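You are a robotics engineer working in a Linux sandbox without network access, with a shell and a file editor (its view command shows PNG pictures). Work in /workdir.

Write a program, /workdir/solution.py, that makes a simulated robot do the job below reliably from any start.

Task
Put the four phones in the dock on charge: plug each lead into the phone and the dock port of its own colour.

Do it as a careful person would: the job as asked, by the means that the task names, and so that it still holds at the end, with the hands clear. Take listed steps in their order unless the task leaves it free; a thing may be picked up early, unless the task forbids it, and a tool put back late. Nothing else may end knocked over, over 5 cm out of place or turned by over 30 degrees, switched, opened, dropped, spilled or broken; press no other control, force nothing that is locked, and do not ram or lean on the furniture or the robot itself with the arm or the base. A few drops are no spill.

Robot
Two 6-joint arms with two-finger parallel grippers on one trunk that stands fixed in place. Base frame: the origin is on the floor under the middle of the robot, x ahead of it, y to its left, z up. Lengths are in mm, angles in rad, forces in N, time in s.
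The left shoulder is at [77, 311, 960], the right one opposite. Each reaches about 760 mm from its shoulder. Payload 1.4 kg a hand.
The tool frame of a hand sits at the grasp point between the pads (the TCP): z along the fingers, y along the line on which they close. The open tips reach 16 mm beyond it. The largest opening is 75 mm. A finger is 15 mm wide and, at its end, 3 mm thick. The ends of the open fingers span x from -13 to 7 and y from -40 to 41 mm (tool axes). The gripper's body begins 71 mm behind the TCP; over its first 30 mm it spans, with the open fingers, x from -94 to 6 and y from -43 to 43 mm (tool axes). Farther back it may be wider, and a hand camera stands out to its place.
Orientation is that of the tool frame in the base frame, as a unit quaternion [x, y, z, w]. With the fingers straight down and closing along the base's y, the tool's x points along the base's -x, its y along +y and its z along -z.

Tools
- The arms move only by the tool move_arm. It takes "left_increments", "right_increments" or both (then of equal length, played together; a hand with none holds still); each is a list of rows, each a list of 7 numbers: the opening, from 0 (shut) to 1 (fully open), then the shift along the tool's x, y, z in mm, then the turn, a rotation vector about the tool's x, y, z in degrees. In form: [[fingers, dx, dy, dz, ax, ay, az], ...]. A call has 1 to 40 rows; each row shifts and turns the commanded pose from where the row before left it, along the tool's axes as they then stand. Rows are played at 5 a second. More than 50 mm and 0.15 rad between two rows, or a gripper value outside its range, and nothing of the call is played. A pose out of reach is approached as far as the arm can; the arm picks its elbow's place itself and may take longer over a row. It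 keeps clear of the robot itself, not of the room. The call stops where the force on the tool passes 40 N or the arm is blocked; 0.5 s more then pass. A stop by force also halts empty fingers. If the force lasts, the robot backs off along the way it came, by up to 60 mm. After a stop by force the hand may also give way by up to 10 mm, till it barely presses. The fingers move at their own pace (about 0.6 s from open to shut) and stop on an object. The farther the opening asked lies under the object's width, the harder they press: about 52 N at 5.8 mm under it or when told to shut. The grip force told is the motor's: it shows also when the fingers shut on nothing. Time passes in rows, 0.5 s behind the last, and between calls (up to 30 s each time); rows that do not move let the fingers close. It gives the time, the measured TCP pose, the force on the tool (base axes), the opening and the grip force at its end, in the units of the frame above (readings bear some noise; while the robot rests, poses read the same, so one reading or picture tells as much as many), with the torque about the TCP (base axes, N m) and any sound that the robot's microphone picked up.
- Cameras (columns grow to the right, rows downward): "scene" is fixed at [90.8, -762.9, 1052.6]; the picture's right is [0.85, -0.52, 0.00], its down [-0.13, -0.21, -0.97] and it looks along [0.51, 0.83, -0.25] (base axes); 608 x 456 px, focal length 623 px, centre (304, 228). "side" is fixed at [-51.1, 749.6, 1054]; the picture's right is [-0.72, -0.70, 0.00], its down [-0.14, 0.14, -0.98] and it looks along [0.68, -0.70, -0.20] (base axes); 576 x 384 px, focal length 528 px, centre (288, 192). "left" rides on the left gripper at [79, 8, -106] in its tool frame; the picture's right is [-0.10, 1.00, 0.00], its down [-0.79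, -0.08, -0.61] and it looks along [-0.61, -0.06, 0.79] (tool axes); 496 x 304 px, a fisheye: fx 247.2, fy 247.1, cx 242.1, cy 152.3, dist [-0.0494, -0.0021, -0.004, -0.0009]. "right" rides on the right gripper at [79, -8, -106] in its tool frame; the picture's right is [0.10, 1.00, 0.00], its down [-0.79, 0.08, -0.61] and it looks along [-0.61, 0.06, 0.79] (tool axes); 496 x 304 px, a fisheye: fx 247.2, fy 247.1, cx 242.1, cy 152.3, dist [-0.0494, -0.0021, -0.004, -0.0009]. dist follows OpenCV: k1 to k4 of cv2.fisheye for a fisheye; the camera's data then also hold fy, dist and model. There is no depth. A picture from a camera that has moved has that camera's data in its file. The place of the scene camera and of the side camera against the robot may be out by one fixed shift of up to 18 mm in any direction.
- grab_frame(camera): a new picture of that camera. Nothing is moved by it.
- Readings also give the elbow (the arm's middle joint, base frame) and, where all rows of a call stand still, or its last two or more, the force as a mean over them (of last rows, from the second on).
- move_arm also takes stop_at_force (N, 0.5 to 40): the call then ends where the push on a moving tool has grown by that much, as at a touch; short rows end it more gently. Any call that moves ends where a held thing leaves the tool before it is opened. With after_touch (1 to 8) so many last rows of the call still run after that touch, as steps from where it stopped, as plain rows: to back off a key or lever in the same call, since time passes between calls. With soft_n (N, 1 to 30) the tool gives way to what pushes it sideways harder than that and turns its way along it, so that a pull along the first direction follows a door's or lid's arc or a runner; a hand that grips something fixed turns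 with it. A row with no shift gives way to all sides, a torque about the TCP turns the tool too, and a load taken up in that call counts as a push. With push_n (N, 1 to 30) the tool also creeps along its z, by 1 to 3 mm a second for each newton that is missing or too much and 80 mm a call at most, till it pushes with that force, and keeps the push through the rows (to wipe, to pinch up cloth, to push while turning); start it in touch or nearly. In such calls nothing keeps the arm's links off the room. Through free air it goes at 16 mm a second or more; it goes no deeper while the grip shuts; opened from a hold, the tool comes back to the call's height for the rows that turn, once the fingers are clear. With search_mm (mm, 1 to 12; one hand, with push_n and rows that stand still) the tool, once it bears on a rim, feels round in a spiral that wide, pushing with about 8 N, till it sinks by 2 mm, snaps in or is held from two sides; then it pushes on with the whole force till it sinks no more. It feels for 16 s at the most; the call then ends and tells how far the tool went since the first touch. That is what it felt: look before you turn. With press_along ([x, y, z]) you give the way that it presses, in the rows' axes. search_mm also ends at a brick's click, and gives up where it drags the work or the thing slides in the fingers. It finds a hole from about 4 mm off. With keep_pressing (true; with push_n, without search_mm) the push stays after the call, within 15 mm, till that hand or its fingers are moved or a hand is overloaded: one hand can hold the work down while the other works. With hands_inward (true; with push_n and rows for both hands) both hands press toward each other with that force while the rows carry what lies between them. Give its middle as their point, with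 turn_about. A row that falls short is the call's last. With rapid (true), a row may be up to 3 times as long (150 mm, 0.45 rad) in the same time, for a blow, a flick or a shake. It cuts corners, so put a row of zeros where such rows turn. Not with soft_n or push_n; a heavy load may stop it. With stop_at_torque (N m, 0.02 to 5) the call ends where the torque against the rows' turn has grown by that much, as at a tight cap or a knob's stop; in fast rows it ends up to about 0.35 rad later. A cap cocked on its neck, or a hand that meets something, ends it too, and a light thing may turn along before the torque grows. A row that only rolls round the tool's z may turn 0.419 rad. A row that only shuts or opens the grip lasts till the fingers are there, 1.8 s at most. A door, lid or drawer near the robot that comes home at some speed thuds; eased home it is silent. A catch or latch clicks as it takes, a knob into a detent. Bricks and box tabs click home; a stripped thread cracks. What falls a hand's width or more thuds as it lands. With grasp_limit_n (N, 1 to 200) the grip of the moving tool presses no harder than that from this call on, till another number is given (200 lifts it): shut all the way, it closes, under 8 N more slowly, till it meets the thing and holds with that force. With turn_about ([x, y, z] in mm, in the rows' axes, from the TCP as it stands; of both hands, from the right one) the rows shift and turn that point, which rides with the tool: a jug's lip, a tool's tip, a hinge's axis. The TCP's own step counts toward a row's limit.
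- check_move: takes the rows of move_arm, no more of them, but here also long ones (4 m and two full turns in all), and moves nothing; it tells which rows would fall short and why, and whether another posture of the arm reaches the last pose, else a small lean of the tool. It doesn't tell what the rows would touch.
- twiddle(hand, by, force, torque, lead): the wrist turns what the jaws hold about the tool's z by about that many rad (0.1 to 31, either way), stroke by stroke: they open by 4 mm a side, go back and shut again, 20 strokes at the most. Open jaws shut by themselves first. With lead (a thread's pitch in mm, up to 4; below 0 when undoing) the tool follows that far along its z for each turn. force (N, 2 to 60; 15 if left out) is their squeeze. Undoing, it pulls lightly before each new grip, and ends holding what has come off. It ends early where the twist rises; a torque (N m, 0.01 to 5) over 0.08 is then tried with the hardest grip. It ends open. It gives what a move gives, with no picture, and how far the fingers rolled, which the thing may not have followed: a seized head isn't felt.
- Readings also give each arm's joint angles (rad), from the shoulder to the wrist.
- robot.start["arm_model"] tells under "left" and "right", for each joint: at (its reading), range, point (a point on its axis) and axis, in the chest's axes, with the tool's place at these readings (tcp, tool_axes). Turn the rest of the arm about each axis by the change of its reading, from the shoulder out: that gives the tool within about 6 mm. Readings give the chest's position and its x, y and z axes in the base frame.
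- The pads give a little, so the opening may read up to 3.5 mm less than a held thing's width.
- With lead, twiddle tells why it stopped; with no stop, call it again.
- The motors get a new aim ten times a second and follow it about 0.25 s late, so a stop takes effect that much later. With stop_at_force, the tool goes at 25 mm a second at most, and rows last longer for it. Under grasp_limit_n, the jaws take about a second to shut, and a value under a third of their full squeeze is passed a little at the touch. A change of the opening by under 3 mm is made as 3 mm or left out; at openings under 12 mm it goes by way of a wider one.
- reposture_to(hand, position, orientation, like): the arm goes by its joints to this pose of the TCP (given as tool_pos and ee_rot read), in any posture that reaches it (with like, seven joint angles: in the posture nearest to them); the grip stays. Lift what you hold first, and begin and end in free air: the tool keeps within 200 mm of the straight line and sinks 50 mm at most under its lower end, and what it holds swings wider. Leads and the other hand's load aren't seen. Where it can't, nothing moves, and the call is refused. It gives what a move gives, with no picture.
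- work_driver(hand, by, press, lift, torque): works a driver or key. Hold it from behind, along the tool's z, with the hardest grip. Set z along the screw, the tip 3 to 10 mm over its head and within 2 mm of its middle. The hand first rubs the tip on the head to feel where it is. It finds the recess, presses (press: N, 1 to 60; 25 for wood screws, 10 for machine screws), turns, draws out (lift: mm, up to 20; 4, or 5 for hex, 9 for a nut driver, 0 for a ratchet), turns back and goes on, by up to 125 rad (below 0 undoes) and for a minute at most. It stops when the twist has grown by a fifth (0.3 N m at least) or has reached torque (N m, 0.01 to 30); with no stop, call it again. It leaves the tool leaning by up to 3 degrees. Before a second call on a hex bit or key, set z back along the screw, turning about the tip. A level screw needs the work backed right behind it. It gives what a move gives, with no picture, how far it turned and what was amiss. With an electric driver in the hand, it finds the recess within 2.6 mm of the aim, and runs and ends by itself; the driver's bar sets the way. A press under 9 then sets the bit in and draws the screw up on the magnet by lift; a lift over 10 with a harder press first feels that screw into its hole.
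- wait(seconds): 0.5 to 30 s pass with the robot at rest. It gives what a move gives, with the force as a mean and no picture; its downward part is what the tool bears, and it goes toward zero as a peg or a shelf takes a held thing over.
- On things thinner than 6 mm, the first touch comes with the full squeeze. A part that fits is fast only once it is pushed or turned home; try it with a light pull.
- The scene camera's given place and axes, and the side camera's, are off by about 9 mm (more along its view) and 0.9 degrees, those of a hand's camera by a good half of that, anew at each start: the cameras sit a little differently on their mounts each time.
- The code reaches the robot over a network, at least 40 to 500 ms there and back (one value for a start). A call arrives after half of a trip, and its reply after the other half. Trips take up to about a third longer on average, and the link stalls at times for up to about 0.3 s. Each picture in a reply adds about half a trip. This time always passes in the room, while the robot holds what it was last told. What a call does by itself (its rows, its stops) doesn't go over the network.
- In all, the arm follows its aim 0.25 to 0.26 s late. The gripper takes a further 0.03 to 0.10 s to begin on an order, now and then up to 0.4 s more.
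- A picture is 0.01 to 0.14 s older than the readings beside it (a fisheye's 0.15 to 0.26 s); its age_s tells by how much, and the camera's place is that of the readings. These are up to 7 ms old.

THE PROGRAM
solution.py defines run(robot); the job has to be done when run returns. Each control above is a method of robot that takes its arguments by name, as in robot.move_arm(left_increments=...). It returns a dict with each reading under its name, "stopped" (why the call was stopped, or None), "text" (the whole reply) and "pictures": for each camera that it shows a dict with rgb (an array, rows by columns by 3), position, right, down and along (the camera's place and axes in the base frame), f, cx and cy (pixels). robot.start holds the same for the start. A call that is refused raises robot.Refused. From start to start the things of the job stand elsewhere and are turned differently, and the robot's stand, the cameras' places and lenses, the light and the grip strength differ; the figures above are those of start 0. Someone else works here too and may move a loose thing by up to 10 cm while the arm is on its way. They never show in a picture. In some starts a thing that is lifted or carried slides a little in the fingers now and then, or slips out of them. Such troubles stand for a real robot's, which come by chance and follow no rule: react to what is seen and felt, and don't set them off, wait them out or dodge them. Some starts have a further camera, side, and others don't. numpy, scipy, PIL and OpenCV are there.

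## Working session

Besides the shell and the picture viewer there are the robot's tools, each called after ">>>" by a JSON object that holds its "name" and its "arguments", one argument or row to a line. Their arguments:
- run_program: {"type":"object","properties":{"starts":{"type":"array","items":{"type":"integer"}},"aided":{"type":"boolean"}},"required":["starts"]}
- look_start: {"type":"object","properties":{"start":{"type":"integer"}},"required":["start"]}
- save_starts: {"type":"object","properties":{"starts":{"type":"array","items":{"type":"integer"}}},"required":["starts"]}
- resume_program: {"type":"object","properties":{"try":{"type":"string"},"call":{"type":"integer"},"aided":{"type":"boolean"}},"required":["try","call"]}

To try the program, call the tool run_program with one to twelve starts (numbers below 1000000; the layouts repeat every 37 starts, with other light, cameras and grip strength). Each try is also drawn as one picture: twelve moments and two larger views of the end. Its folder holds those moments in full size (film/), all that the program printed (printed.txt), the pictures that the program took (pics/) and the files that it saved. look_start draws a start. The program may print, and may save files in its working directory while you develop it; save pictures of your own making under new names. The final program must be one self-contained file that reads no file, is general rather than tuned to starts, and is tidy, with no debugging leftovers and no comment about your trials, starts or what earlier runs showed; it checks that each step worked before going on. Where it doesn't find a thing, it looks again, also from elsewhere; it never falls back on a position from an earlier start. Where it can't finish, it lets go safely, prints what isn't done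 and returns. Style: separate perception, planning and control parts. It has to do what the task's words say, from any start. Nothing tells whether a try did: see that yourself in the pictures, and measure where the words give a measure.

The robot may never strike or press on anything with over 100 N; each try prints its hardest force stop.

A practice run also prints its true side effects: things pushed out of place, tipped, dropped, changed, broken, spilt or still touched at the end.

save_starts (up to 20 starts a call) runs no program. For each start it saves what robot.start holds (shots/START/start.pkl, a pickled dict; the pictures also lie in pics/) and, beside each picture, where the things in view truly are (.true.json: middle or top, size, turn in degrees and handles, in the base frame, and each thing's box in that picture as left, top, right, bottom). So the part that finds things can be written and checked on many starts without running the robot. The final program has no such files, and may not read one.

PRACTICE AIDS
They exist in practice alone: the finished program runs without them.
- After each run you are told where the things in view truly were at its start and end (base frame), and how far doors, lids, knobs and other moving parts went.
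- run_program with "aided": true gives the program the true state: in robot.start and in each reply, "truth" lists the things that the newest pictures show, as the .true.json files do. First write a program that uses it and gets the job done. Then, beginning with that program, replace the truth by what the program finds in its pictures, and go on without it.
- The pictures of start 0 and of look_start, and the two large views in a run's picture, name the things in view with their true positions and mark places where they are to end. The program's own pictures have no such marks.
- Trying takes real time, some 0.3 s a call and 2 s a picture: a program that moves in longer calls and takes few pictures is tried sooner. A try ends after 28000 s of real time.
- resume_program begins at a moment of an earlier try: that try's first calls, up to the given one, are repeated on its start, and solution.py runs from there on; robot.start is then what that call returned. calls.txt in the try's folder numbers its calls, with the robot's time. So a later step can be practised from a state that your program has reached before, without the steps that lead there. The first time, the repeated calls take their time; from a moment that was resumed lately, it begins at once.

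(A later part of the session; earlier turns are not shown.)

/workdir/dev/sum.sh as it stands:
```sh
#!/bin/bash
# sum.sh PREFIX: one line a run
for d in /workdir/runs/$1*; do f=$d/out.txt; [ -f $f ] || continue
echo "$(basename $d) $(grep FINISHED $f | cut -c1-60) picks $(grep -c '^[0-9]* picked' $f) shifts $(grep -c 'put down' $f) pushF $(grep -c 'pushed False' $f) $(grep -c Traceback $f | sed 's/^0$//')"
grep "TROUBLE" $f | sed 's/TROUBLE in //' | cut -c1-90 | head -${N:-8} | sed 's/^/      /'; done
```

>>> {"name": "run_program", "arguments": {
  "starts": [120,123,124,125,126,127,128,129,130,131,132,133],
  "aided": true
}}

```text
start 120: the program ran to its end; ended at 1062 s after 805 calls; force stops 0; side effects: none; picture: runs/070_start120/film.png
truly, at the start (base frame, mm): yellow lead middle [468.0, 382.0, 722.0]; wide yellow plug middle [544.0, 425.0, 724.0], turned -74.0 degrees; slim yellow plug middle [556.0, 384.0, 724.0], turned -74.0 degrees; purple lead middle [388.0, 310.0, 722.0]; wide purple plug middle [476.0, 307.0, 724.0], turned -106.0 degrees; slim purple plug middle [465.0, 266.0, 724.0], turned -106.0 degrees; green lead middle [461.0, -181.0, 722.0]; wide green plug middle [547.0, -167.0, 724.0], turned -94.0 degrees; slim green plug middle [545.0, -208.0, 724.0], turned -94.0 degrees; orange lead middle [360.0, -283.0, 722.0]; wide orange plug middle [441.0, -247.0, 724.0], turned -80.0 degrees; slim orange plug middle [448.0, -288.0, 724.0], turned -80.0 degrees; yellow phone middle [514.0, 168.0, 771.0], turned -90.0 degrees; purple phone middle [513.0, 86.0, 771.0], turned -90.0 degrees; charging dock middle [516.0, 45.0, 748.0], turned -90.0 degrees; green phone middle [512.0, 4.0, 771.0], turned -90.0 degrees
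truly, at the end (base frame, mm): yellow lead middle [350.0, 184.0, 739.0]; wide yellow plug middle [432.0, 210.0, 742.0], turned -91.0 degrees; slim yellow plug middle [432.0, 169.0, 771.0], turned -90.0 degrees; purple lead middle [350.0, 103.0, 739.0]; wide purple plug middle [431.0, 128.0, 742.0], turned -91.0 degrees; slim purple plug middle [431.0, 88.0, 771.0], turned -90.0 degrees; green lead middle [361.0, -44.0, 749.0]; wide green plug middle [430.0, -36.0, 742.0], turned -91.0 degrees; slim green plug middle [431.0, 4.0, 771.0], turned -90.0 degrees; orange lead middle [351.0, -100.0, 742.0]; wide orange plug middle [429.0, -118.0, 742.0], turned -91.0 degrees; slim orange plug middle [430.0, -77.0, 771.0], turned -90.0 degrees; curing lamp key middle [645.0, 340.0, 784.0], slid to -0.0 (shut 0.0, open 2.0); ultraviolet curing lamp middle [645.0, 380.0, 752.0], turned -90.0 degrees; yellow phone middle [514.0, 168.0, 771.0], turned -90.0 degrees; microfibre cloth middle [646.0, -277.0, 723.0], its own corners [[715.0, -344.0, 723.0], [711.0, -214.0, 725.0], [581.0, -213.0, 723.0], [585.0, -342.0, 723.0]], 100% lying open
truly, parts that move: curing lamp key slides from 0 (shut) to 2 (open) mm: -0 at the start, -0 to -0 on the way, -0 at the end
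Setback: the plug would not go in.

start 123: the program ran to its end; ended at 1178 s after 629 calls; force stops 0; side effects: none; picture: runs/070_start123/film.png
truly, at the start (base frame, mm): yellow lead middle [420.0, 440.0, 722.0]; wide yellow plug middle [506.0, 459.0, 724.0], turned -91.0 degrees; slim yellow plug middle [505.0, 417.0, 724.0], turned -91.0 degrees; purple lead middle [389.0, 298.0, 722.0]; wide purple plug middle [476.0, 309.0, 724.0], turned -96.0 degrees; slim purple plug middle [472.0, 268.0, 724.0], turned -96.0 degrees; green lead middle [438.0, -190.0, 722.0]; wide green plug middle [525.0, -174.0, 724.0], turned -93.0 degrees; slim green plug middle [523.0, -216.0, 724.0], turned -93.0 degrees; orange lead middle [404.0, -342.0, 722.0]; wide orange plug middle [480.0, -298.0, 724.0], turned -74.0 degrees; slim orange plug middle [492.0, -338.0, 724.0], turned -74.0 degrees; orange phone middle [494.0, -67.0, 771.0], turned -89.0 degrees; green phone middle [492.0, 15.0, 771.0], turned -89.0 degrees; charging dock middle [494.0, 56.0, 748.0], turned -89.0 degrees; purple phone middle [490.0, 97.0, 771.0], turned -89.0 degrees
truly, at the end (base frame, mm): yellow lead middle [326.0, 189.0, 736.0]; wide yellow plug middle [406.0, 218.0, 742.0], turned -89.0 degrees; slim yellow plug middle [407.0, 177.0, 771.0], turned -89.0 degrees; purple lead middle [328.0, 108.0, 736.0]; wide purple plug middle [408.0, 136.0, 742.0], turned -89.0 degrees; slim purple plug middle [409.0, 96.0, 771.0], turned -89.0 degrees; green lead middle [333.0, -15.0, 741.0]; wide green plug middle [411.0, -28.0, 742.0], turned -89.0 degrees; slim green plug middle [411.0, 12.0, 771.0], turned -89.0 degrees; orange lead middle [334.0, -95.0,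 742.0]; wide orange plug middle [413.0, -110.0, 742.0], turned -89.0 degrees; slim orange plug middle [412.0, -69.0, 771.0], turned -89.0 degrees; yellow phone middle [489.0, 179.0, 771.0], turned -89.0 degrees; curing lamp key middle [645.0, 340.0, 784.0], slid to -0.0 (shut 0.0, open 2.0); ultraviolet curing lamp middle [645.0, 380.0, 752.0], turned -90.0 degrees; microfibre cloth middle [646.0, -277.0, 723.0], its own corners [[715.0, -344.0, 723.0], [711.0, -214.0, 725.0], [581.0, -213.0, 723.0], [585.0, -342.0, 723.0]], 100% lying open
truly, parts that move: curing lamp key slides from 0 (shut) to 2 (open) mm: -0 at the start, -0 to -0 on the way, -0 at the end

start 124: the program ran to its end; ended at 835 s after 610 calls; force stops 0; side effects: none; picture: runs/070_start124/film.png
truly, at the start (base frame, mm): yellow lead middle [453.0, 425.0, 722.0]; wide yellow plug middle [510.0, 492.0, 724.0], turned -54.0 degrees; slim yellow plug middle [535.0, 458.0, 724.0], turned -54.0 degrees; purple lead middle [411.0, 358.0, 722.0]; wide purple plug middle [497.0, 377.0, 724.0], turned -90.0 degrees; slim purple plug middle [496.0, 335.0, 724.0], turned -92.0 degrees; green lead middle [342.0, -140.0, 722.0]; wide green plug middle [429.0, -122.0, 724.0], turned -92.0 degrees; slim green plug middle [428.0, -164.0, 724.0], turned -92.0 degrees; orange lead middle [546.0, -126.0, 722.0]; wide orange plug middle [624.0, -85.0, 724.0], turned -76.0 degrees; slim orange plug middle [634.0, -125.0, 724.0], turned -76.0 degrees; purple phone middle [494.0, 152.0, 771.0], turned -94.0 degrees; yellow phone middle [499.0, 234.0, 771.0], turned -94.0 degrees; green phone middle [488.0, 70.0, 771.0], turned -94.0 degrees; charging dock middle [494.0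, 111.0, 748.0], turned -94.0 degrees
truly, at the end (base frame, mm): yellow lead middle [337.0, 260.0, 739.0]; wide yellow plug middle [421.0, 280.0, 742.0], turned -94.0 degrees; slim yellow plug middle [418.0, 239.0, 771.0], turned -94.0 degrees; purple lead middle [332.0, 179.0, 737.0]; wide purple plug middle [415.0, 199.0, 742.0], turned -95.0 degrees; slim purple plug middle [412.0, 158.0, 771.0], turned -94.0 degrees; green lead middle [327.0, 58.0, 741.0]; wide green plug middle [404.0, 35.0, 742.0], turned -94.0 degrees; slim green plug middle [407.0, 76.0, 771.0], turned -94.0 degrees; orange lead middle [321.0, -27.0, 741.0]; wide orange plug middle [398.0, -47.0, 742.0], turned -94.0 degrees; slim orange plug middle [401.0, -7.0, 771.0], turned -94.0 degrees; curing lamp key middle [645.0, 390.0, 784.0], slid to -0.0 (shut 0.0, open 2.0); ultraviolet curing lamp middle [645.0, 430.0, 752.0], turned -90.0 degrees; yellow phone middle [500.0, 234.0, 771.0], turned -94.0 degrees; green circuit board middle [625.0, 280.0, 721.0], turned 85.0 degrees
truly, parts that move: curing lamp key slides from 0 (shut) to 2 (open) mm: -0 at the start, -0 to -0 on the way, -0 at the end
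Setback: the plug is not between the fingers.

start 125: the program ran to its end; ended at 1357 s after 976 calls; force stops 0; side effects: none; picture: runs/070_start125/film.png
truly, at the start (base frame, mm): yellow lead middle [356.0, 498.0, 722.0]; wide yellow plug middle [418.0, 560.0, 724.0], turned -59.0 degrees; slim yellow plug middle [440.0, 524.0, 724.0], turned -59.0 degrees; purple lead middle [415.0, 446.0, 722.0]; wide purple plug middle [499.0, 473.0, 724.0], turned -86.0 degrees; slim purple plug middle [502.0, 431.0, 724.0], turned -86.0 degrees; green lead middle [463.0, -69.0, 722.0]; wide green plug middle [545.0, -31.0, 724.0], turned -86.0 degrees; slim green plug middle [548.0, -73.0, 724.0], turned -86.0 degrees; orange lead middle [350.0, -202.0, 722.0]; wide orange plug middle [418.0, -146.0, 724.0], turned -64.0 degrees; slim orange plug middle [437.0, -183.0, 724.0], turned -64.0 degrees; orange phone middle [420.0, 22.0, 771.0], turned -91.0 degrees; green phone middle [422.0, 104.0, 771.0], turned -91.0 degrees; charging dock middle [427.0, 145.0, 748.0], turned -91.0 degrees; purple phone middle [425.0, 186.0, 771.0], turned -91.0 degrees
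truly, at the end (base frame, mm): yellow lead middle [272.0, 279.0, 737.0]; wide yellow plug middle [350.0, 312.0, 742.0], turned -85.0 degrees; slim yellow plug middle [354.0, 271.0, 771.0], turned -85.0 degrees; purple lead middle [279.0, 198.0, 736.0]; wide purple plug middle [358.0, 230.0, 742.0], turned -85.0 degrees; slim purple plug middle [361.0, 190.0, 771.0], turned -85.0 degrees; green lead middle [346.0, 65.0, 736.0]; wide green plug middle [372.0, 66.0, 742.0], turned -85.0 degrees; slim green plug middle [369.0, 108.0, 771.0], turned -85.0 degrees; orange lead middle [300.0, -6.0, 742.0]; wide orange plug middle [379.0, -15.0, 742.0], turned -85.0 degrees; slim orange plug middle [376.0, 25.0, 771.0], turned -85.0 degrees; yellow phone middle [436.0, 278.0, 771.0], turned -85.0 degrees; curing lamp key middle [595.0, 440.0, 784.0], slid to -0.0 (shut 0.0, open 2.0); microfibre cloth middle [596.0, -177.0, 723.0], its own corners [[665.0, -244.0, 723.0], [661.0, -114.0, 725.0], [531.0, -113.0, 723.0], [535.0, -242.0, 723.0]], 100% lying open; ultraviolet curing lamp middle [595.0, 480.0, 752.0], turned -90.0 degrees
truly, parts that move: curing lamp key slides from 0 (shut) to 2 (open) mm: -0 at the start, -0 to -0 on the way, -0 at the end; new phone battery pull tab turns from -9 (shut) to 180 (open) degrees: -9 at the start, -9 to -9 on the way, -9 at the end
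Setback: the right arm was held up.
Setback: the fingers missed the dock's wall.
Setback: the fingers missed the dock's wall.

start 126: the program ran to its end; ended at 3528 s after 3893 calls; force stops 3, the hardest at 45 N; side effects: none; picture: runs/070_start126/film.png
truly, at the start (base frame, mm): yellow lead middle [374.0, 391.0, 722.0]; wide yellow plug middle [444.0, 445.0, 724.0], turned -66.0 degrees; slim yellow plug middle [461.0, 406.0, 724.0], turned -66.0 degrees; purple lead middle [339.0, 300.0, 722.0]; wide purple plug middle [419.0, 336.0, 724.0], turned -80.0 degrees; slim purple plug middle [427.0, 294.0, 724.0], turned -80.0 degrees; green lead middle [479.0, -147.0, 722.0]; wide green plug middle [567.0, -139.0, 724.0], turned -99.0 degrees; slim green plug middle [561.0, -180.0, 724.0], turned -99.0 degrees; orange lead middle [358.0, -246.0, 722.0]; wide orange plug middle [442.0, -269.0, 724.0], turned -119.0 degrees; slim orange plug middle [422.0, -306.0, 724.0], turned -119.0 degrees; orange phone middle [414.0, -75.0, 772.0], turned -90.0 degrees; yellow phone middle [414.0, 170.0, 771.0], turned -90.0 degrees; green phone middle [414.0, 6.0, 772.0], turned -90.0 degrees; purple phone middle [414.0, 88.0, 771.0], turned -90.0 degrees
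truly, at the end (base frame, mm): yellow lead middle [342.0, 329.0, 724.0]; wide yellow plug middle [466.0, 362.0, 726.0], turned 43.0 degrees; slim yellow plug middle [316.0, 249.0, 729.0], turned -110.0 degrees; purple lead middle [230.0, 126.0, 729.0]; wide purple plug middle [305.0, 117.0, 725.0], turned -71.0 degrees; slim purple plug middle [306.0, 111.0, 771.0], turned -104.0 degrees; green lead middle [309.0, -135.0, 756.0]; wide green plug middle [274.0, -173.0, 731.0], turned -60.0 degrees; slim green plug middle [317.0, -69.0, 789.0], turned -98.0 degrees; orange lead middle [358.0, -246.0, 722.0]; wide orange plug middle [442.0, -269.0, 724.0], turned -119.0 degrees; slim orange plug middle [422.0, -306.0, 724.0], turned -119.0 degrees; curing lamp key middle [595.0, 340.0, 784.0], slid to -0.0 (shut 0.0, open 2.0); ultraviolet curing lamp middle [595.0, 380.0, 752.0], turned -90.0 degrees; yellow phone middle [420.0, 146.0, 771.0], turned -119.0 degrees; green circuit board middle [575.0, 230.0, 721.0], turned 85.0 degrees
truly, parts that move: curing lamp key slides from 0 (shut) to 2 (open) mm: -0 at the start, -0 to -0 on the way, -0 at the end; new phone battery pull tab turns from -9 (shut) to 180 (open) degrees: -9 at the start, -9 to -9 on the way, -9 at the end; bath start key slides from 0 (shut) to 2 (open) mm: -0 at the start, -0 to -0 on the way, -0 at the end
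Setback: the left arm was held up.
Setback: the plug is not between the fingers.
Setback: the plug is not between the fingers.
Setback: the left arm was held up.
Setback: the left arm was held up.
Setback: the right arm was held up.
Setback: the dock is not where it was.
Setback: the grip closed to 0.0 mm on the wide plug.
Setback: the left arm was held up.
Setback: the left arm was held up.
Setback: the plug has tipped in the fingers.
Setback: the dock is not where it was.
Setback: the other hand cannot reach the dock to hold it.
Setback: the other hand cannot reach the dock to hold it.
Setback: the grip closed to 13.7 mm on the slim plug.
Setback: the grip closed to 13.7 mm on the slim plug.
Setback: the grip closed to 13.7 mm on the slim plug.
Setback: the left arm was held up.
Setback: the grip closed to 13.7 mm on the slim plug.
Not done: the wide plug of the yellow lead is not in its port.
Not done: the slim plug of the yellow lead is not in its port.
Not done: the wide plug of the purple lead is not in its port.
Not done: the slim plug of the purple lead is not in its port.
Not done: the wide plug of the green lead is not in its port.
Not done: the slim plug of the green lead is not in its port.
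Not done: the wide plug of the orange lead is not in its port.
Not done: the slim plug of the orange lead is not in its port.

start 127: the program ran to its end; ended at 867 s after 633 calls; force stops 0; side effects: none; picture: runs/070_start127/film.png
truly, at the start (base frame, mm): yellow lead middle [498.0, 530.0, 722.0]; wide yellow plug middle [581.0, 499.0, 724.0], turned -124.0 degrees; slim yellow plug middle [557.0, 464.0, 724.0], turned -124.0 degrees; purple lead middle [457.0, 334.0, 722.0]; wide purple plug middle [531.0, 382.0, 724.0], turned -71.0 degrees; slim purple plug middle [545.0, 342.0, 724.0], turned -71.0 degrees; green lead middle [435.0, -121.0, 722.0]; wide green plug middle [523.0, -116.0, 724.0], turned -100.0 degrees; slim green plug middle [516.0, -157.0, 724.0], turned -100.0 degrees; orange lead middle [607.0, -166.0, 722.0]; wide orange plug middle [664.0, -99.0, 724.0], turned -54.0 degrees; slim orange plug middle [689.0, -133.0, 724.0], turned -54.0 degrees
truly, at the end (base frame, mm): yellow lead middle [335.0, 243.0, 734.0]; wide yellow plug middle [413.0, 274.0, 742.0], turned -87.0 degrees; slim yellow plug middle [415.0, 233.0, 771.0], turned -87.0 degrees; purple lead middle [339.0, 162.0, 734.0]; wide purple plug middle [417.0, 192.0, 742.0], turned -87.0 degrees; slim purple plug middle [419.0, 152.0, 771.0], turned -87.0 degrees; green lead middle [347.0, 45.0, 737.0]; wide green plug middle [425.0, 28.0, 742.0], turned -88.0 degrees; slim green plug middle [423.0, 69.0, 771.0], turned -87.0 degrees; orange lead middle [351.0, -39.0, 737.0]; wide orange plug middle [428.0, -54.0, 742.0], turned -88.0 degrees; slim orange plug middle [427.0, -14.0, 771.0], turned -87.0 degrees; yellow phone middle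 [498.0, 237.0, 771.0], turned -87.0 degrees; curing lamp key middle [695.0, 390.0, 784.0], slid to -0.0 (shut 0.0, open 2.0); ultraviolet curing lamp middle [695.0, 430.0, 752.0], turned -90.0 degrees; microfibre cloth middle [696.0, -227.0, 723.0], its own corners [[765.0, -294.0, 723.0], [760.0, -164.0, 725.0], [631.0, -163.0, 723.0], [635.0, -292.0, 723.0]], 100% lying open
truly, parts that move: curing lamp key slides from 0 (shut) to 2 (open) mm: -0 at the start, -0 to -0 on the way, -0 at the end; new phone battery pull tab turns from -9 (shut) to 180 (open) degrees: -9 at the start, -9 to -9 on the way, -9 at the end

start 128: the program ran to its end; ended at 970 s after 584 calls; force stops 0; side effects: none; picture: runs/070_start128/film.png
truly, at the start (base frame, mm): yellow lead middle [421.0, 327.0, 722.0]; wide yellow plug middle [509.0, 338.0, 724.0], turned -97.0 degrees; slim yellow plug middle [504.0, 296.0, 724.0], turned -97.0 degrees; purple lead middle [483.0, 261.0, 722.0]; wide purple plug middle [571.0, 243.0, 724.0], turned -119.0 degrees; slim purple plug middle [551.0, 207.0, 724.0], turned -119.0 degrees; green lead middle [446.0, -300.0, 722.0]; wide green plug middle [531.0, -276.0, 724.0], turned -88.0 degrees; slim green plug middle [533.0, -318.0, 724.0], turned -88.0 degrees; orange lead middle [427.0, -418.0, 722.0]; wide orange plug middle [506.0, -380.0, 724.0], turned -78.0 degrees; slim orange plug middle [515.0, -421.0, 724.0], turned -78.0 degrees; ultraviolet curing lamp plug middle [640.0, 508.0, 805.0], turned 0.0 degrees; ultraviolet curing lamp cord middle [636.0, 434.0, 732.0]; ultraviolet curing lamp middle [645.0, 280.0, 752.0], turned -90.0 degrees; curing lamp key middle [645.0, 240.0, 784.0], slid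 to -0.0 (shut 0.0, open 2.0)
truly, at the end (base frame, mm): yellow lead middle [308.0, 86.0, 733.0]; wide yellow plug middle [385.0, 118.0, 742.0], turned -86.0 degrees; slim yellow plug middle [388.0, 77.0, 771.0], turned -86.0 degrees; purple lead middle [314.0, 0.0, 734.0]; wide purple plug middle [391.0, 36.0, 742.0], turned -86.0 degrees; slim purple plug middle [393.0, -5.0, 771.0], turned -86.0 degrees; green lead middle [322.0, -113.0, 740.0]; wide green plug middle [401.0, -128.0, 742.0], turned -87.0 degrees; slim green plug middle [399.0, -88.0, 771.0], turned -86.0 degrees; orange lead middle [327.0, -193.0, 741.0]; wide orange plug middle [406.0, -210.0, 742.0], turned -87.0 degrees; slim orange plug middle [404.0, -169.0, 771.0], turned -86.0 degrees; orange phone middle [486.0, -164.0, 771.0], turned -86.0 degrees; microfibre cloth middle [646.0, -377.0, 723.0], its own corners [[715.0, -444.0, 723.0], [711.0, -314.0, 725.0], [581.0, -313.0, 723.0], [585.0, -442.0, 723.0]], 100% lying open; ultraviolet curing lamp middle [645.0, 280.0, 752.0], turned -90.0 degrees; curing lamp key middle [645.0, 240.0, 784.0], slid to -0.0 (shut 0.0, open 2.0)
truly, parts that move: curing lamp key slides from 0 (shut) to 2 (open) mm: -0 at the start, -0 to -0 on the way, -0 at the end

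start 129: the program ran to its end; ended at 1066 s after 610 calls; force stops 0; side effects: none; picture: runs/070_start129/film.png
truly, at the start (base frame, mm): yellow lead middle [408.0, 464.0, 722.0]; wide yellow plug middle [494.0, 484.0, 724.0], turned -90.0 degrees; slim yellow plug middle [494.0, 442.0, 724.0], turned -90.0 degrees; purple lead middle [419.0, 388.0, 722.0]; wide purple plug middle [507.0, 388.0, 724.0], turned -103.0 degrees; slim purple plug middle [498.0, 347.0, 724.0], turned -103.0 degrees; green lead middle [465.0, -132.0, 722.0]; wide green plug middle [547.0, -101.0, 724.0], turned -83.0 degrees; slim green plug middle [552.0, -142.0, 724.0], turned -83.0 degrees; orange lead middle [351.0, -193.0, 722.0]; wide orange plug middle [439.0, -204.0, 724.0], turned -111.0 degrees; slim orange plug middle [424.0, -243.0, 724.0], turned -111.0 degrees; yellow phone middle [493.0, 238.0, 771.0], turned -86.0 degrees; purple phone middle [499.0, 156.0, 771.0], turned -86.0 degrees; green phone middle [505.0, 74.0, 771.0], turned -86.0 degrees; charging dock middle [505.0, 115.0, 748.0], turned -86.0 degrees
truly, at the end (base frame, mm): yellow lead middle [330.0, 241.0, 737.0]; wide yellow plug middle [409.0, 273.0, 742.0], turned -86.0 degrees; slim yellow plug middle [412.0, 232.0, 771.0], turned -86.0 degrees; purple lead middle [336.0, 160.0, 737.0]; wide purple plug middle [415.0, 192.0, 742.0], turned -86.0 degrees; slim purple plug middle [418.0, 151.0, 771.0], turned -86.0 degrees; green lead middle [347.0, 39.0, 742.0]; wide green plug middle [426.0, 28.0, 742.0], turned -86.0 degrees; slim green plug middle [423.0, 69.0, 771.0], turned -86.0 degrees; orange lead middle [352.0, -43.0, 742.0]; wide orange plug middle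 [432.0, -54.0, 742.0], turned -86.0 degrees; slim orange plug middle [429.0, -14.0, 771.0], turned -86.0 degrees; yellow phone middle [494.0, 238.0, 771.0], turned -86.0 degrees; curing lamp key middle [645.0, 390.0, 784.0], slid to -0.0 (shut 0.0, open 2.0); microfibre cloth middle [646.0, -227.0, 723.0], its own corners [[715.0, -294.0, 723.0], [711.0, -164.0, 725.0], [581.0, -163.0, 723.0], [585.0, -292.0, 723.0]], 100% lying open; ultraviolet curing lamp middle [645.0, 430.0, 752.0], turned -90.0 degrees
truly, parts that move: curing lamp key slides from 0 (shut) to 2 (open) mm: -0 at the start, -0 to -0 on the way, -0 at the end

start 130: the program ran to its end; ended at 914 s after 669 calls; force stops 0; side effects: none; picture: runs/070_start130/film.png
truly, at the start (base frame, mm): yellow lead middle [524.0, 340.0, 722.0]; wide yellow plug middle [608.0, 365.0, 724.0], turned -88.0 degrees; slim yellow plug middle [610.0, 323.0, 724.0], turned -88.0 degrees; purple lead middle [417.0, 268.0, 722.0]; wide purple plug middle [502.0, 289.0, 724.0], turned -90.0 degrees; slim purple plug middle [502.0, 247.0, 724.0], turned -90.0 degrees; green lead middle [503.0, -262.0, 722.0]; wide green plug middle [581.0, -222.0, 724.0], turned -77.0 degrees; slim green plug middle [591.0, -263.0, 724.0], turned -77.0 degrees; orange lead middle [407.0, -307.0, 722.0]; wide orange plug middle [493.0, -326.0, 724.0], turned -116.0 degrees; slim orange plug middle [475.0, -364.0, 724.0], turned -116.0 degrees; yellow phone middle [550.0, 126.0, 771.0], turned -96.0 degrees; orange phone middle [523.0, -119.0, 771.0], turned -96.0 degrees; purple phone middle [541.0, 44.0, 771.0], turned -96.0 degrees; green phone middle [532.0, -37.0, 771.0], turned -96.0 degrees
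truly, at the end (base frame, mm): yellow lead middle [388.0, 159.0, 738.0]; wide yellow plug middle [473.0, 175.0, 742.0], turned -96.0 degrees; slim yellow plug middle [466.0, 136.0, 771.0], turned -97.0 degrees; purple lead middle [380.0, 77.0, 737.0]; wide purple plug middle [464.0, 94.0, 742.0], turned -96.0 degrees; slim purple plug middle [459.0, 54.0, 771.0], turned -96.0 degrees; green lead middle [370.0, -54.0, 742.0]; wide green plug middle [446.0, -69.0, 742.0], turned -97.0 degrees; slim green plug middle [451.0, -29.0, 771.0], turned -96.0 degrees; orange lead middle [362.0, -124.0, 740.0]; wide orange plug middle [437.0, -151.0, 742.0], turned -96.0 degrees; slim orange plug middle [442.0, -111.0, 771.0], turned -96.0 degrees; curing lamp key middle [695.0, 290.0, 784.0], slid to -0.0 (shut 0.0, open 2.0); ultraviolet curing lamp middle [695.0, 330.0, 752.0], turned -90.0 degrees; yellow phone middle [548.0, 126.0, 771.0], turned -97.0 degrees; orange phone middle [523.0, -120.0, 771.0], turned -96.0 degrees
truly, parts that move: curing lamp key slides from 0 (shut) to 2 (open) mm: -0 at the start, -0 to -0 on the way, -0 at the end

start 131: the program ran to its end; ended at 946 s after 681 calls; force stops 1, the hardest at 40 N; side effects: ch yellow lead c on the floor; ch yellow lead a is still touched; picture: runs/070_start131/film.png
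truly, at the start (base frame, mm): yellow lead middle [476.0, 276.0, 722.0]; wide yellow plug middle [533.0, 343.0, 724.0], turned -54.0 degrees; slim yellow plug middle [558.0, 309.0, 724.0], turned -54.0 degrees; purple lead middle [564.0, 304.0, 723.0]; wide purple plug middle [652.0, 321.0, 724.0], turned -101.0 degrees; slim purple plug middle [644.0, 280.0, 724.0], turned -101.0 degrees; green lead middle [421.0, -237.0, 722.0]; wide green plug middle [505.0, -211.0, 724.0], turned -86.0 degrees; slim green plug middle [508.0, -253.0, 724.0], turned -86.0 degrees; orange lead middle [674.0, -230.0, 722.0]; wide orange plug middle [755.0, -194.0, 724.0], turned -80.0 degrees; slim orange plug middle [762.0, -235.0, 724.0], turned -80.0 degrees; yellow phone middle [565.0, 129.0, 771.0], turned -89.0 degrees; purple phone middle [567.0, 47.0, 771.0], turned -89.0 degrees; green phone middle [569.0, -35.0, 771.0], turned -89.0 degrees; charging dock middle [571.0, 6.0, 748.0], turned -89.0 degrees
truly, at the end (base frame, mm): yellow lead middle [174.0, 99.0, 89.0]; wide yellow plug middle [125.0, 14.0, 148.0], turned 143.0 degrees; slim yellow plug middle [236.0, 130.0, 16.0], turned 67.0 degrees; purple lead middle [405.0, 55.0, 735.0]; wide purple plug middle [484.0, 87.0, 742.0], turned -89.0 degrees; slim purple plug middle [483.0, 47.0, 771.0], turned -89.0 degrees; green lead middle [410.0, -60.0, 739.0]; wide green plug middle [488.0, -78.0, 742.0], turned -89.0 degrees; slim green plug middle [487.0, -37.0, 771.0], turned -89.0 degrees; orange lead middle [412.0, -145.0, 739.0]; wide orange plug middle [489.0, -160.0, 742.0], turned -89.0 degrees; slim orange plug middle [489.0, -119.0, 771.0], turned -89.0 degrees; orange phone middle [571.0, -117.0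, 771.0], turned -89.0 degrees; yellow phone middle [564.0, 130.0, 771.0], turned -89.0 degrees; curing lamp key middle [745.0, 290.0, 784.0], slid to -0.0 (shut 0.0, open 2.0); ultraviolet curing lamp middle [745.0, 330.0, 752.0], turned -90.0 degrees
truly, parts that move: curing lamp key slides from 0 (shut) to 2 (open) mm: -0 at the start, -0 to -0 on the way, -0 at the end; new phone battery pull tab turns from -9 (shut) to 180 (open) degrees: -9 at the start, -9 to -9 on the way, -9 at the end
Setback: the left arm was held up.
Not done: the wide plug of the yellow lead is not in its port.
Not done: the slim plug of the yellow lead is not in its port.

start 132: the program ran to its end; ended at 1250 s after 911 calls; force stops 0; side effects: none; picture: runs/070_start132/film.png
truly, at the start (base frame, mm): yellow lead middle [329.0, 435.0, 722.0]; wide yellow plug middle [413.0, 409.0, 724.0], turned -122.0 degrees; slim yellow plug middle [391.0, 373.0, 724.0], turned -122.0 degrees; purple lead middle [444.0, 299.0, 722.0]; wide purple plug middle [527.0, 329.0, 724.0], turned -84.0 degrees; slim purple plug middle [532.0, 287.0, 724.0], turned -84.0 degrees; green lead middle [548.0, -156.0, 722.0]; wide green plug middle [632.0, -130.0, 724.0], turned -87.0 degrees; slim green plug middle [634.0, -172.0, 724.0], turned -87.0 degrees; orange lead middle [395.0, -297.0, 722.0]; wide orange plug middle [483.0, -290.0, 724.0], turned -99.0 degrees; slim orange plug middle [476.0, -331.0, 724.0], turned -99.0 degrees; yellow phone middle [504.0, 179.0, 771.0], turned -95.0 degrees; orange phone middle [481.0, -65.0, 772.0], turned -95.0 degrees; purple phone middle [496.0, 98.0, 771.0], turned -95.0 degrees; green phone middle [489.0, 16.0,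 772.0], turned -95.0 degrees
truly, at the end (base frame, mm): yellow lead middle [342.0, 210.0, 739.0]; wide yellow plug middle [426.0, 228.0, 742.0], turned -96.0 degrees; slim yellow plug middle [422.0, 187.0, 771.0], turned -95.0 degrees; purple lead middle [335.0, 128.0, 737.0]; wide purple plug middle [419.0, 146.0, 742.0], turned -95.0 degrees; slim purple plug middle [414.0, 106.0, 771.0], turned -95.0 degrees; green lead middle [352.0, -17.0, 745.0]; wide green plug middle [403.0, -17.0, 742.0], turned -96.0 degrees; slim green plug middle [407.0, 23.0, 771.0], turned 85.0 degrees; orange lead middle [320.0, -74.0, 741.0]; wide orange plug middle [396.0, -99.0, 742.0], turned -96.0 degrees; slim orange plug middle [400.0, -58.0, 771.0], turned -95.0 degrees; curing lamp key middle [645.0, 340.0, 784.0], slid to -0.0 (shut 0.0, open 2.0); ultraviolet curing lamp middle [645.0, 380.0, 752.0], turned -90.0 degrees; yellow phone middle [504.0, 179.0, 771.0], turned -95.0 degrees; green circuit board middle [625.0, 230.0, 721.0], turned 85.0 degrees
truly, parts that move: curing lamp key slides from 0 (shut) to 2 (open) mm: -0 at the start, -0 to -0 on the way, -0 at the end
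Setback: the dock's corner is out of reach.
Setback: the dock's corner is out of reach.
Setback: the dock's corner is out of reach.
Setback: the plug would not go in.
Setback: there is no way to the port.

start 133: the program ran to its end; ended at 1091 s after 756 calls; force stops 0; side effects: none; picture: runs/070_start133/film.png
truly, at the start (base frame, mm): yellow lead middle [492.0, 324.0, 722.0]; wide yellow plug middle [576.0, 352.0, 724.0], turned -85.0 degrees; slim yellow plug middle [580.0, 310.0, 724.0], turned -85.0 degrees; purple lead middle [556.0, 178.0, 722.0]; wide purple plug middle [625.0, 232.0, 724.0], turned -66.0 degrees; slim purple plug middle [643.0, 194.0, 724.0], turned -66.0 degrees; green lead middle [466.0, -255.0, 722.0]; wide green plug middle [554.0, -257.0, 724.0], turned -105.0 degrees; slim green plug middle [543.0, -298.0, 724.0], turned -105.0 degrees; orange lead middle [530.0, -426.0, 722.0]; wide orange plug middle [606.0, -383.0, 724.0], turned -74.0 degrees; slim orange plug middle [618.0, -423.0, 724.0], turned -74.0 degrees; ultraviolet curing lamp plug middle [740.0, 508.0, 805.0], turned 0.0 degrees
truly, at the end (base frame, mm): yellow lead middle [384.0, 101.0, 734.0]; wide yellow plug middle [464.0, 126.0, 742.0], turned -91.0 degrees; slim yellow plug middle [463.0, 86.0, 771.0], turned -91.0 degrees; purple lead middle [398.0, 17.0, 726.0]; wide purple plug middle [463.0, 44.0, 742.0], turned -91.0 degrees; slim purple plug middle [459.0, 4.0, 771.0], turned -91.0 degrees; green lead middle [384.0, -99.0, 737.0]; wide green plug middle [460.0, -120.0, 742.0], turned -91.0 degrees; slim green plug middle [461.0, -80.0, 771.0], turned -91.0 degrees; orange lead middle [382.0, -182.0, 738.0];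 wide orange plug middle [459.0, -202.0, 742.0], turned -91.0 degrees; slim orange plug middle [460.0, -162.0, 771.0], turned -91.0 degrees; orange phone middle [542.0, -163.0, 771.0], turned -91.0 degrees; yellow phone middle [545.0, 84.0, 771.0], turned -91.0 degrees; curing lamp key middle [745.0, 240.0, 784.0], slid to -0.0 (shut 0.0, open 2.0); ultraviolet curing lamp middle [745.0, 280.0, 752.0], turned -90.0 degrees
truly, parts that move: curing lamp key slides from 0 (shut) to 2 (open) mm: -0 at the start, -0 to -0 on the way, -0 at the end
Setback: there is no room to push the dock.
```

```bash
cd /workdir; N=5 bash dev/sum.sh 070; sed -n 1,75p runs/070_start126/out.txt | cut -c1-190
```

```text
070_start120 FINISHED 8 calls 805 clock 1062.0 picks 10 shifts 3 pushF 5 
      581 insert the plug would not go in
070_start123 FINISHED 8 calls 629 clock 1178.2 picks 9 shifts 1 pushF 0 
070_start124 FINISHED 8 calls 610 clock 834.7 picks 8 shifts 0 pushF 0 
      140 pick_up the plug is not between the fingers
070_start125 FINISHED 8 calls 976 clock 1357.0 picks 9 shifts 3 pushF 0 
      93 lift_dock the right arm was held up
      124 lift_dock the fingers missed the dock's wall
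      153 lift_dock the fingers missed the dock's wall
070_start126 FINISHED 0 calls 3893 clock 3528.1 picks 21 shifts 14 pushF 0 
      169 push_dock the left arm was held up
      379 pick_up the plug is not between the fingers
      413 pick_up the plug is not between the fingers
      451 advance the left arm was held up
      488 advance the left arm was held up
070_start127 FINISHED 8 calls 633 clock 867.0 picks 9 shifts 1 pushF 0 
070_start128 FINISHED 8 calls 584 clock 969.4 picks 8 shifts 0 pushF 0 
070_start129 FINISHED 8 calls 610 clock 1065.7 picks 9 shifts 1 pushF 0 
070_start130 FINISHED 8 calls 669 clock 914.0 picks 8 shifts 1 pushF 1 
070_start131 FINISHED 6 calls 681 clock 945.8 picks 7 shifts 2 pushF 0 
      176 advance the left arm was held up
070_start132 FINISHED 8 calls 911 clock 1250.4 picks 10 shifts 2 pushF 5 
      59 lift_dock the dock's corner is out of reach
      66 lift_dock the dock's corner is out of reach
      71 lift_dock the dock's corner is out of reach
      581 insert the plug would not go in
      688 plan_carry there is no way to the port
070_start133 FINISHED 8 calls 756 clock 1090.5 picks 10 shifts 3 pushF 0 
      48 push_dock there is no room to push the dock
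     look 11 left [-23.  88. 158.   0.  -3.   2.] [ -7.7 -11.2  -7.1  -2.1   1.7  -0.3] (301, 0.91)
20 located left [335.8  50.5 719.3   0.4   0.    0.    0.3   1.9   0.8  -0.8] [ 0.  -2.7 -2.6]
     look 31 right [-12. -97. 160.  -0.  -3.  -1.] [-19.1   1.4  -9.    1.1   2.3   0.5] (282, 0.88)
40 located right [339.8  48.3 719.9  -0.6  -0.4   0.8  -0.    1.6  -0.4  -1.9] [ 3.2 -6.8 -3.7]
frozen job042 at call 42
   45 plugs yellow [('slim', array([130., 366.,   4.,  23.]), 0.85, 328), ('wide', array([112., 406.,   4.,  26.]), 0.73, 331)]
   48 plugs purple [('wide', array([ 88., 291.,   4.,   9.]), 0.94, 298), ('slim', array([ 96., 250.,   4.,   8.]), 0.83, 305)]
48 under dock [-44.1   2.2]
frozen job050 at call 50
   53 plugs orange [('slim', array([  88., -361.,    3.,  -30.]), 0.8, 310), ('wide', array([ 109., -324.,    4.,  -28.]), 0.9, 313)]
   56 plugs green [('wide', array([ 235., -190.,    4.,  -10.]), 0.87, 398), ('slim', array([ 230., -231.,    4.,   -5.]), 0.73, 387)]
56 under dock [37.2 65. ]
78 pushed dock [416.0, 70.0, 749.0]
     look 87 left [-27.  88. 151.   1.  -3.   2.] [ -2.4 -10.8  -1.7  -1.9   1.6  -0.9] (303, 0.9)
96 located left [336.6  74.1 718.6  -0.1   0.    0.3   0.1   1.8   0.9  -0.7] [-0.1 -2.7 -2.7]
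     look 107 right [-22. -93. 156.  -1.  -3.  -1.] [-9.4  7.2 -4.3  1.5  1.6  1. ] (305, 0.89)
116 located right [337.7  71.5 719.3  -1.8  -0.3   0.4   0.2   1.9  -0.4  -1.5] [ 3.2 -6.8 -3.7]
      check 119 left hand would fall short: row 2 (row 2: the arm would meet the robot's body; short by 58.0 mm and 0.0 rad; no clear posture reaches the last pose from here; i
      check 120 left hand would fall short: row 2 (row 2: the arm would meet the robot's body; short by 62.0 mm and 0.0 rad; no clear posture reaches the last pose from here; i
      check 121 left hand would fall short: row 2 (row 2: the arm would meet the robot's body; short by 56.0 mm and 0.0 rad; no clear posture reaches the last pose from here; i
      check 122 left hand would fall short: row 2 (row 2: the arm would meet the robot's body; short by 60.0 mm and 0.0 rad; no clear posture reaches the last pose from here; i
      check 123 right hand would fall short: row 2 (row 2: the arm would meet the robot's body; short by 55.0 mm and 0.0 rad; no clear posture reaches the last pose from here; 
      check 124 right hand would fall short: row 2 (row 2: the arm would meet the robot's body; short by 57.0 mm and 0.0 rad; no clear posture reaches the last pose from here; 
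      check 125 right hand would fall short: row 2 (row 2: the arm would meet the robot's body; short by 56.0 mm and 0.0 rad; no clear posture reaches the last pose from here; 
      check 126 right hand would fall short: row 2 (row 2: the arm would meet the robot's body; short by 59.0 mm and 0.0 rad; no clear posture reaches the last pose from here; 
      check 128 left hand would fall short: row 2 (row 2: the arm would meet the robot's body; short by 58.0 mm and 0.0 rad; no clear posture reaches the last pose from here; i
      check 129 left hand would fall short: row 2 (row 2: the arm would meet the robot's body; short by 51.0 mm and 0.0 rad; no clear posture reaches the last pose from here; i
      check 130 left hand would fall short: row 2 (row 2: the arm would meet the robot's body; short by 58.0 mm and 0.0 rad; no clear posture reaches the last pose from here; i
      check 131 right hand would fall short: row 2 (row 2: the arm would meet the robot's body; short by 51.0 mm and 0.0 rad; no clear posture reaches the last pose from here; 
      check 132 right hand would fall short: row 2 (row 2: the arm would meet the robot's body; short by 55.0 mm and 0.0 rad; no clear posture reaches the last pose from here; 
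      check 133 right hand would fall short: row 2 (row 2: the arm would meet the robot's body; short by 52.0 mm and 0.0 rad; no clear posture reaches the last pose from here; 
      check 134 right hand would fall short: row 2 (row 2: the arm would meet the robot's body; short by 56.0 mm and 0.0 rad; no clear posture reaches the last pose from here; 
      check 136 left hand would fall short: row 2 (row 2: the arm would meet the robot's body; short by 52.0 mm and 0.0 rad; another posture of the arm reaches the last pose)
      check 138 left hand would fall short: row 2 (row 2: the arm would meet the robot's body; short by 52.0 mm and 0.0 rad; no clear posture reaches the last pose from here; i
      check 140 right hand would fall short: row 2 (row 2: the arm would meet the robot's body; short by 51.0 mm and 0.0 rad; no clear posture reaches the last pose from here; 
      check 142 right hand would fall short: row 2 (row 2: the arm would meet the robot's body; short by 52.0 mm and 0.0 rad; no clear posture reaches the last pose from here; 
150 room 30
   !! 169 stopped in row 20 (left hand): the force on the tool passed its limit at 45 N (the readings are from after the stop); the commanded pose is now the measured one []
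169 TROUBLE in push_dock the left arm was held up
-- recover
     look 178 left [-50. 111. 151.  -5.  -5.   0.] [19.4 11.4 -2.9  0.4  0.3  5. ] (271, 0.83)
     look 189 left [-28.  92. 157.  -0.  -3.   2.] [-3.2 -7.4 -7.4 -1.9  1.8 -0.1] (283, 0.84)
198 located left [366.4  66.5 718.9   4.8   0.    0.6  -0.1   1.9   0.9  -1. ] [-0.1 -2.7 -2.6]
     look 209 right [ -24. -100.  161.   -0.   -3.   -1.] [ -7.2  -0.2 -10.4   1.1   2.    0.3] (269, 0.79)
218 located right [366.2  61.5 720.9   4.1  -0.3   0.3   0.2   1.9  -0.4  -2.3] [ 3.2 -6.8 -3.7]
      check 222 left hand would fall short: row 2 (row 2: the arm would meet the robot's body; short by 55.0 mm and 0.0 rad; no clear posture reaches the last pose from here; i
236 room 10
     look 271 left [-31.  91. 157.   0.  -3.   2.] [ 0.3 -7.1 -7.7 -2.   1.5 -0.2] (291, 0.86)
280 located left [366.9  65.3 719.7   4.9   0.1   0.4  -0.2   2.    0.8  -0.7] [-0.1 -2.8 -2.6]
     look 291 right [-30. -98. 151.   0.  -5.   0.] [0. 0. 0. 0. 0. 0.] None
     look 294 right [ -9. -31. 139.   0. -13.  -2.] [-13.9  -1.9  -6.1   2.2   1.8  -0.2] (294, 0.79)
300 located right [365.9  61.6 721.4   3.7  -0.3  -0.    0.3   2.2  -0.4  -1.8] [ 3.4 -6.8 -3.7]
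== connect 1 t 216
frozen job302 at call 302
302 takers llllrrrr
frozen job302 at call 302
   305 plugs purple [('wide', array([ 80., 271.,   4.,   5.]), 0.93, 297), ('slim', array([ 85., 229.,   4.,   3.]), 0.83, 305)]
   306 grip [ 66. 227.   0.   3. -30.  -0.] 22.0
   308 plugs purple [('slim', array([ 85., 227.,   3.,   5.]), 0.77, 175), ('wide', array([ 82., 271.,   3.,   6.]), 0.8, 178)]
   316 touch [ 63.3 225.6   0.4   4.4 -29.7   0.2] aim [ 63.9 225.7] [-1.7 -0.3  5.2]
318 picked slim w 11.8 [ 1.4 -0.9 -0.3] (0.85, 0.85)
   319 carry [array([ 85., 228., 130.]), array([-14., 221., 317.]), array([-15., 221., 293.]), array([-23., 162., 260.]), array([-32.,  97., 205.]), array([-39.,  48., 130.]), array([-21.,  
333 hold [  66.3 -166.    48.9    0.    -9.2   -0.6] [-0.4 -1.  23.8]
   334 in hand [-0.2 -0.4  0. ] (array([-33.,  43.,  32.]), 0, 89)
   341 lined up [-2.   0.4 -0.1  0.  -0.1  0.1] (251, 0.9) [ 2.4 -3.4 -2.2] (array([-21.,  41.,  50.]), 0, 90)
       343 tip~ [-1.3  0.6 -0.4] F [-4.4  0.8  5.8]
       345 tip~ [-0.9  0.7 -0.8] F [-6.3  0.9  8. ]
       347 tip [ 0.4  0.1  0.2 -0.3 -0.1  0.2] F [-10.2   0.1   6.2] (array([-19.,  40.,  51.]), 0, 90)
       349 tip [ 2.6  0.9  0.2 -0.2 -0.1  0.6] F [-13.8   0.9   1.2] (array([-17.,  41.,  51.]), 0, 90)
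       350 heard: snap
   351 pushed True [-3.9  0.9  9.1] (array([-13.,  42.,  51.]), 0, 90)
363 seated slim purple -0.0 (1.0, 1.0) {'wide': (array([ -7., 285.,  18.]), 73, 47), 'slim': (array([-14.,  42.,  51.]), 0, 90)}
frozen job363 at call 363
   366 plugs purple []
   369 plugs purple [('wide', array([  2., 296.,   4.,  68.]), 0.53, 284)]
```

```bash
cd /workdir; sed -n 76,150p runs/070_start126/out.txt | grep -v "check " | cut -c1-210
```

```text
   370 grip [ -7. 276.   0.  68. -30.   0.] 30.0
     look 372 left [ -8. 275.  30.  67. -30.   1.] [0. 0. 0. 0. 0. 0.] None
   372 plugs purple []
   378 touch [ -7.9 274.4   0.6  67.5 -30.2  -0. ] aim [ -7.7 273.8] [-3.2 -1.7  7.6]
379 TROUBLE in pick_up the plug is not between the fingers
-- recover
frozen job388 at call 388
   391 plugs purple []
   394 plugs purple [('wide', array([  2., 297.,   4.,  67.]), 0.52, 283)]
   395 grip [ -7. 277.   0.  67. -30.   0.] 30.0
     look 397 left [ -8. 275.  29.  66. -30.   0.] [0. 0. 0. 0. 0. 0.] None
   397 plugs purple []
   404 touch [ -8.7 275.5   0.7  66.4 -30.5   0.2] aim [ -7.7 274.4] [-1.9 -0.8  7.7]
   412 touch [ -7.5 268.3   1.4  61.  -30.4   0.5] aim [ -6.3 267.3] [ 0.  -2.6  8.2]
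413 TROUBLE in pick_up the plug is not between the fingers
-- recover
frozen job422 at call 422
   425 plugs purple [('wide', array([ -5., 255.,   4.,  56.]), 0.95, 311)]
   426 grip [-18. 237.   0.  56. -30.  -0.] 30.0
   428 plugs purple [('wide', array([ -4., 254.,   4.,  54.]), 0.94, 177)]
   435 touch [-17.9 235.1   1.4  54.2 -30.7   0.2] aim [-18.2 233.9] [-3.2 -0.8  6. ]
437 picked wide w 14.6 [ 0.3 -1.1  0.4] (1.0, 1.0)
   440 carry [array([ -3., 252.,  72.]), array([ -3., 252.,  72.]), array([-23., 250.,  72.]), array([-23., 123.,  72.]), array([-23., 123.,  72.]), array([-23., 123.,  22.])]
   !! 441 None ["left hand out of reach, approached as far as the arm can: row 34 (row 34: the arm would meet the robot's body; short by 7.0 mm and 0.017 rad)"]
   449 touch [-62.1 155.    1.4  54.9 -31.1   0.3] aim [-62.8 153.7] [-2.2 -0.4  7.9]
451 put down [-62.8 153.7   0.   55.  -30.4   0. ]
451 TROUBLE in advance the left arm was held up
-- recover
frozen job461 at call 461
   464 plugs purple [('wide', array([-49., 174.,   4.,  48.]), 0.92, 280)]
   465 grip [-63. 158.   0.  48. -30.  -0.] 30.0
   467 plugs purple [('wide', array([-48., 174.,   3.,  46.]), 0.85, 176)]
   473 touch [-64.2 156.4   0.2  46.1 -30.3   0.4] aim [-64.4 156. ] [ 0.  -1.1  6.6]
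     look 474 left [-64. 156.   0.  46. -30.   0.] [0. 0. 0. 0. 0. 0.] None
475 picked wide w 14.9 [ 0.5 -1.1  0.3] (1.0, 1.0)
   476 carry [array([-48., 172.,  72.]), array([-23., 123.,  72.]), array([-23., 123.,  22.])]
   !! 477 None ["left hand out of reach, approached as far as the arm can: row 37 (row 37: the arm would meet the robot's body; short by 8.0 mm and 0.0 rad)"]
   486 touch [-57.2 151.5   1.4  69.7 -30.8   0.2] aim [-57.7 150.9] [-1.1  0.4  8.2]
488 put down [-57.7 150.9   0.   69.8 -30.3   0.4]
488 TROUBLE in advance the left arm was held up
-- recover
frozen job498 at call 498
   501 plugs purple [('wide', array([-44., 174.,   4.,  46.]), 0.95, 279)]
   502 grip [-60. 158.   0.  46. -30.   0.] 30.0
   504 plugs purple [('wide', array([-44., 173.,   3.,  45.]), 0.92, 177)]
   511 touch [-61.  156.2   0.1  44.8 -30.3   0.5] aim [-60.9 155.5] [-2.4  1.   8.6]
     look 512 left [-61. 156.   0.  45. -30.   0.] [0. 0. 0. 0. 0. 0.] None
513 picked wide w 14.6 [ 1.7 -1.1  0.3] (1.0, 1.0)
   516 carry [array([-42., 171.,  72.]), array([-18., 123.,  72.]), array([-18., 123.,  22.])]
524 hold [ 66.  -84.3  48.7   0.1  -9.4  -0.8] [ 0.9  0.3 26.6]
   525 in hand [-0.1 -0.2  0. ] (array([-34., 123.,  23.]), 0, 90)
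   531 lined up [-1.6  0.6 -0.3  0.   0.3  0.1] (155, 0.95) [ 0.4 -0.1  1.4] (array([-25.,  82.,  21.]), 0, 91)
       533 tip~ [-0.8 -0.1 -0.4] F [ 0.3 -0.1  0.3]
       535 tip~ [ 0.7  1.2 -0.1] F [-2.9 -0.4  3.7]
       537 tip~ [ 1.1  1.1 -0.7] F [-7.1  1.8  7. ]
       539 tip [ 2.2 -0.1 -0.4 -0.5 -0.4  0.2] F [-5.8 -2.1  1.2] (array([-22.,  82.,  21.]), 0, 92)
       541 tip [ 4.1  0.3 -0.4 -0.1 -0.2  0.4] F [-11.8   0.8   2.1] (array([-20.,  82.,  21.]), 1, 92)
       543 tip [ 4.8  0.4 -0.4 -0.1  0.   0.3] F [-16.   -1.7   3.2] (array([-17.,  83.,  21.]), -1, 91)
       544 heard: snap
   545 pushed True [-3.8  1.5  4. ] (array([-14.,  82.,  22.]), 0, 91)
557 seated wide purple 0.5 (1.0, 1.0) {'wide': (array([-14.,  82.,  22.]), 0, 91), 'slim': (array([-14.,  42.,  51.]), 1, 90)}
== connect 0 t 495
frozen job557 at call 557
frozen job557 at call 557
   560 plugs yellow [('slim', array([126., 341.,   4.,  19.]), 0.68, 323), ('wide', array([112., 382.,   4.,  22.]), 0.82, 325)]
   561 grip [108. 335.   0.  19. -30.   0.] 27.0
     look 563 left [109. 334.  29.  19. -30.  -0.] [0. 0. 0. 0. 0. 0.] None
   563 plugs yellow [('slim', array([129., 341.,   2.,  19.]), 0.83, 177), ('wide', array([114., 382.,   3.,  20.]), 0.64, 179)]
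   571 touch [107.7 334.2   1.2  19.2 -29.8   0.3] aim [108.4 334.1] [-0.4 -0.7  5.3]
     look 572 left [108. 334.   1.  19. -30.   0.] [0. 0. 0. 0. 0. 0.] None
```

```bash
cd /workdir/dev; python3 ps.py 070_start126 ../v/a.png 4 0.8 0 0 2>&1 | tail -2; cat ps.py | head -30; ls ../runs/070_start126/film
```

```text
4
"""ps.py RUN out cols scale first last [side] [step]: sheet of a run's own pictures"""
import sys,glob,cv2,numpy as np,re
run,out,cols,k,a,b=sys.argv[1],sys.argv[2],int(sys.argv[3]),float(sys.argv[4]),int(sys.argv[5]),int(sys.argv[6])
side=sys.argv[7] if len(sys.argv)>7 else ''
step=int(sys.argv[8]) if len(sys.argv)>8 else 1
T={int(l.split()[0]):l.split()[1] for l in open(f'/workdir/runs/{run}/calls.txt') if l[0].isdigit()}
fs=sorted((int(f.split('/')[-1].split('_')[0]),f) for f in glob.glob(f'/workdir/runs/{run}/pics/*{side}.png'))
fs=[(n,f) for n,f in fs if a<=n<=b][::step]
ims=[]
for n,f in fs:
    im=cv2.resize(cv2.imread(f),(int(496*k),int(304*k)),interpolation=cv2.INTER_AREA if k<1 else cv2.INTER_CUBIC)
    cv2.putText(im,f"{n}{f.split('_')[-1][0]} {T.get(n-1,'')}",(3,14),0,.5,(0,0,255),2); ims.append(im)
while len(ims)%cols: ims.append(0*ims[0])
cv2.imwrite('/workdir/v/'+out,np.vstack([np.hstack(ims[i:i+cols]) for i in range(0,len(ims),cols)]))
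print(len(fs))
00_0s.png
01_76s.png
02_161s.png
03_318s.png
04_601s.png
05_830s.png
06_1269s.png
07_1731s.png
08_2250s.png
09_2633s.png
10_3078s.png
11_3528s.png
```

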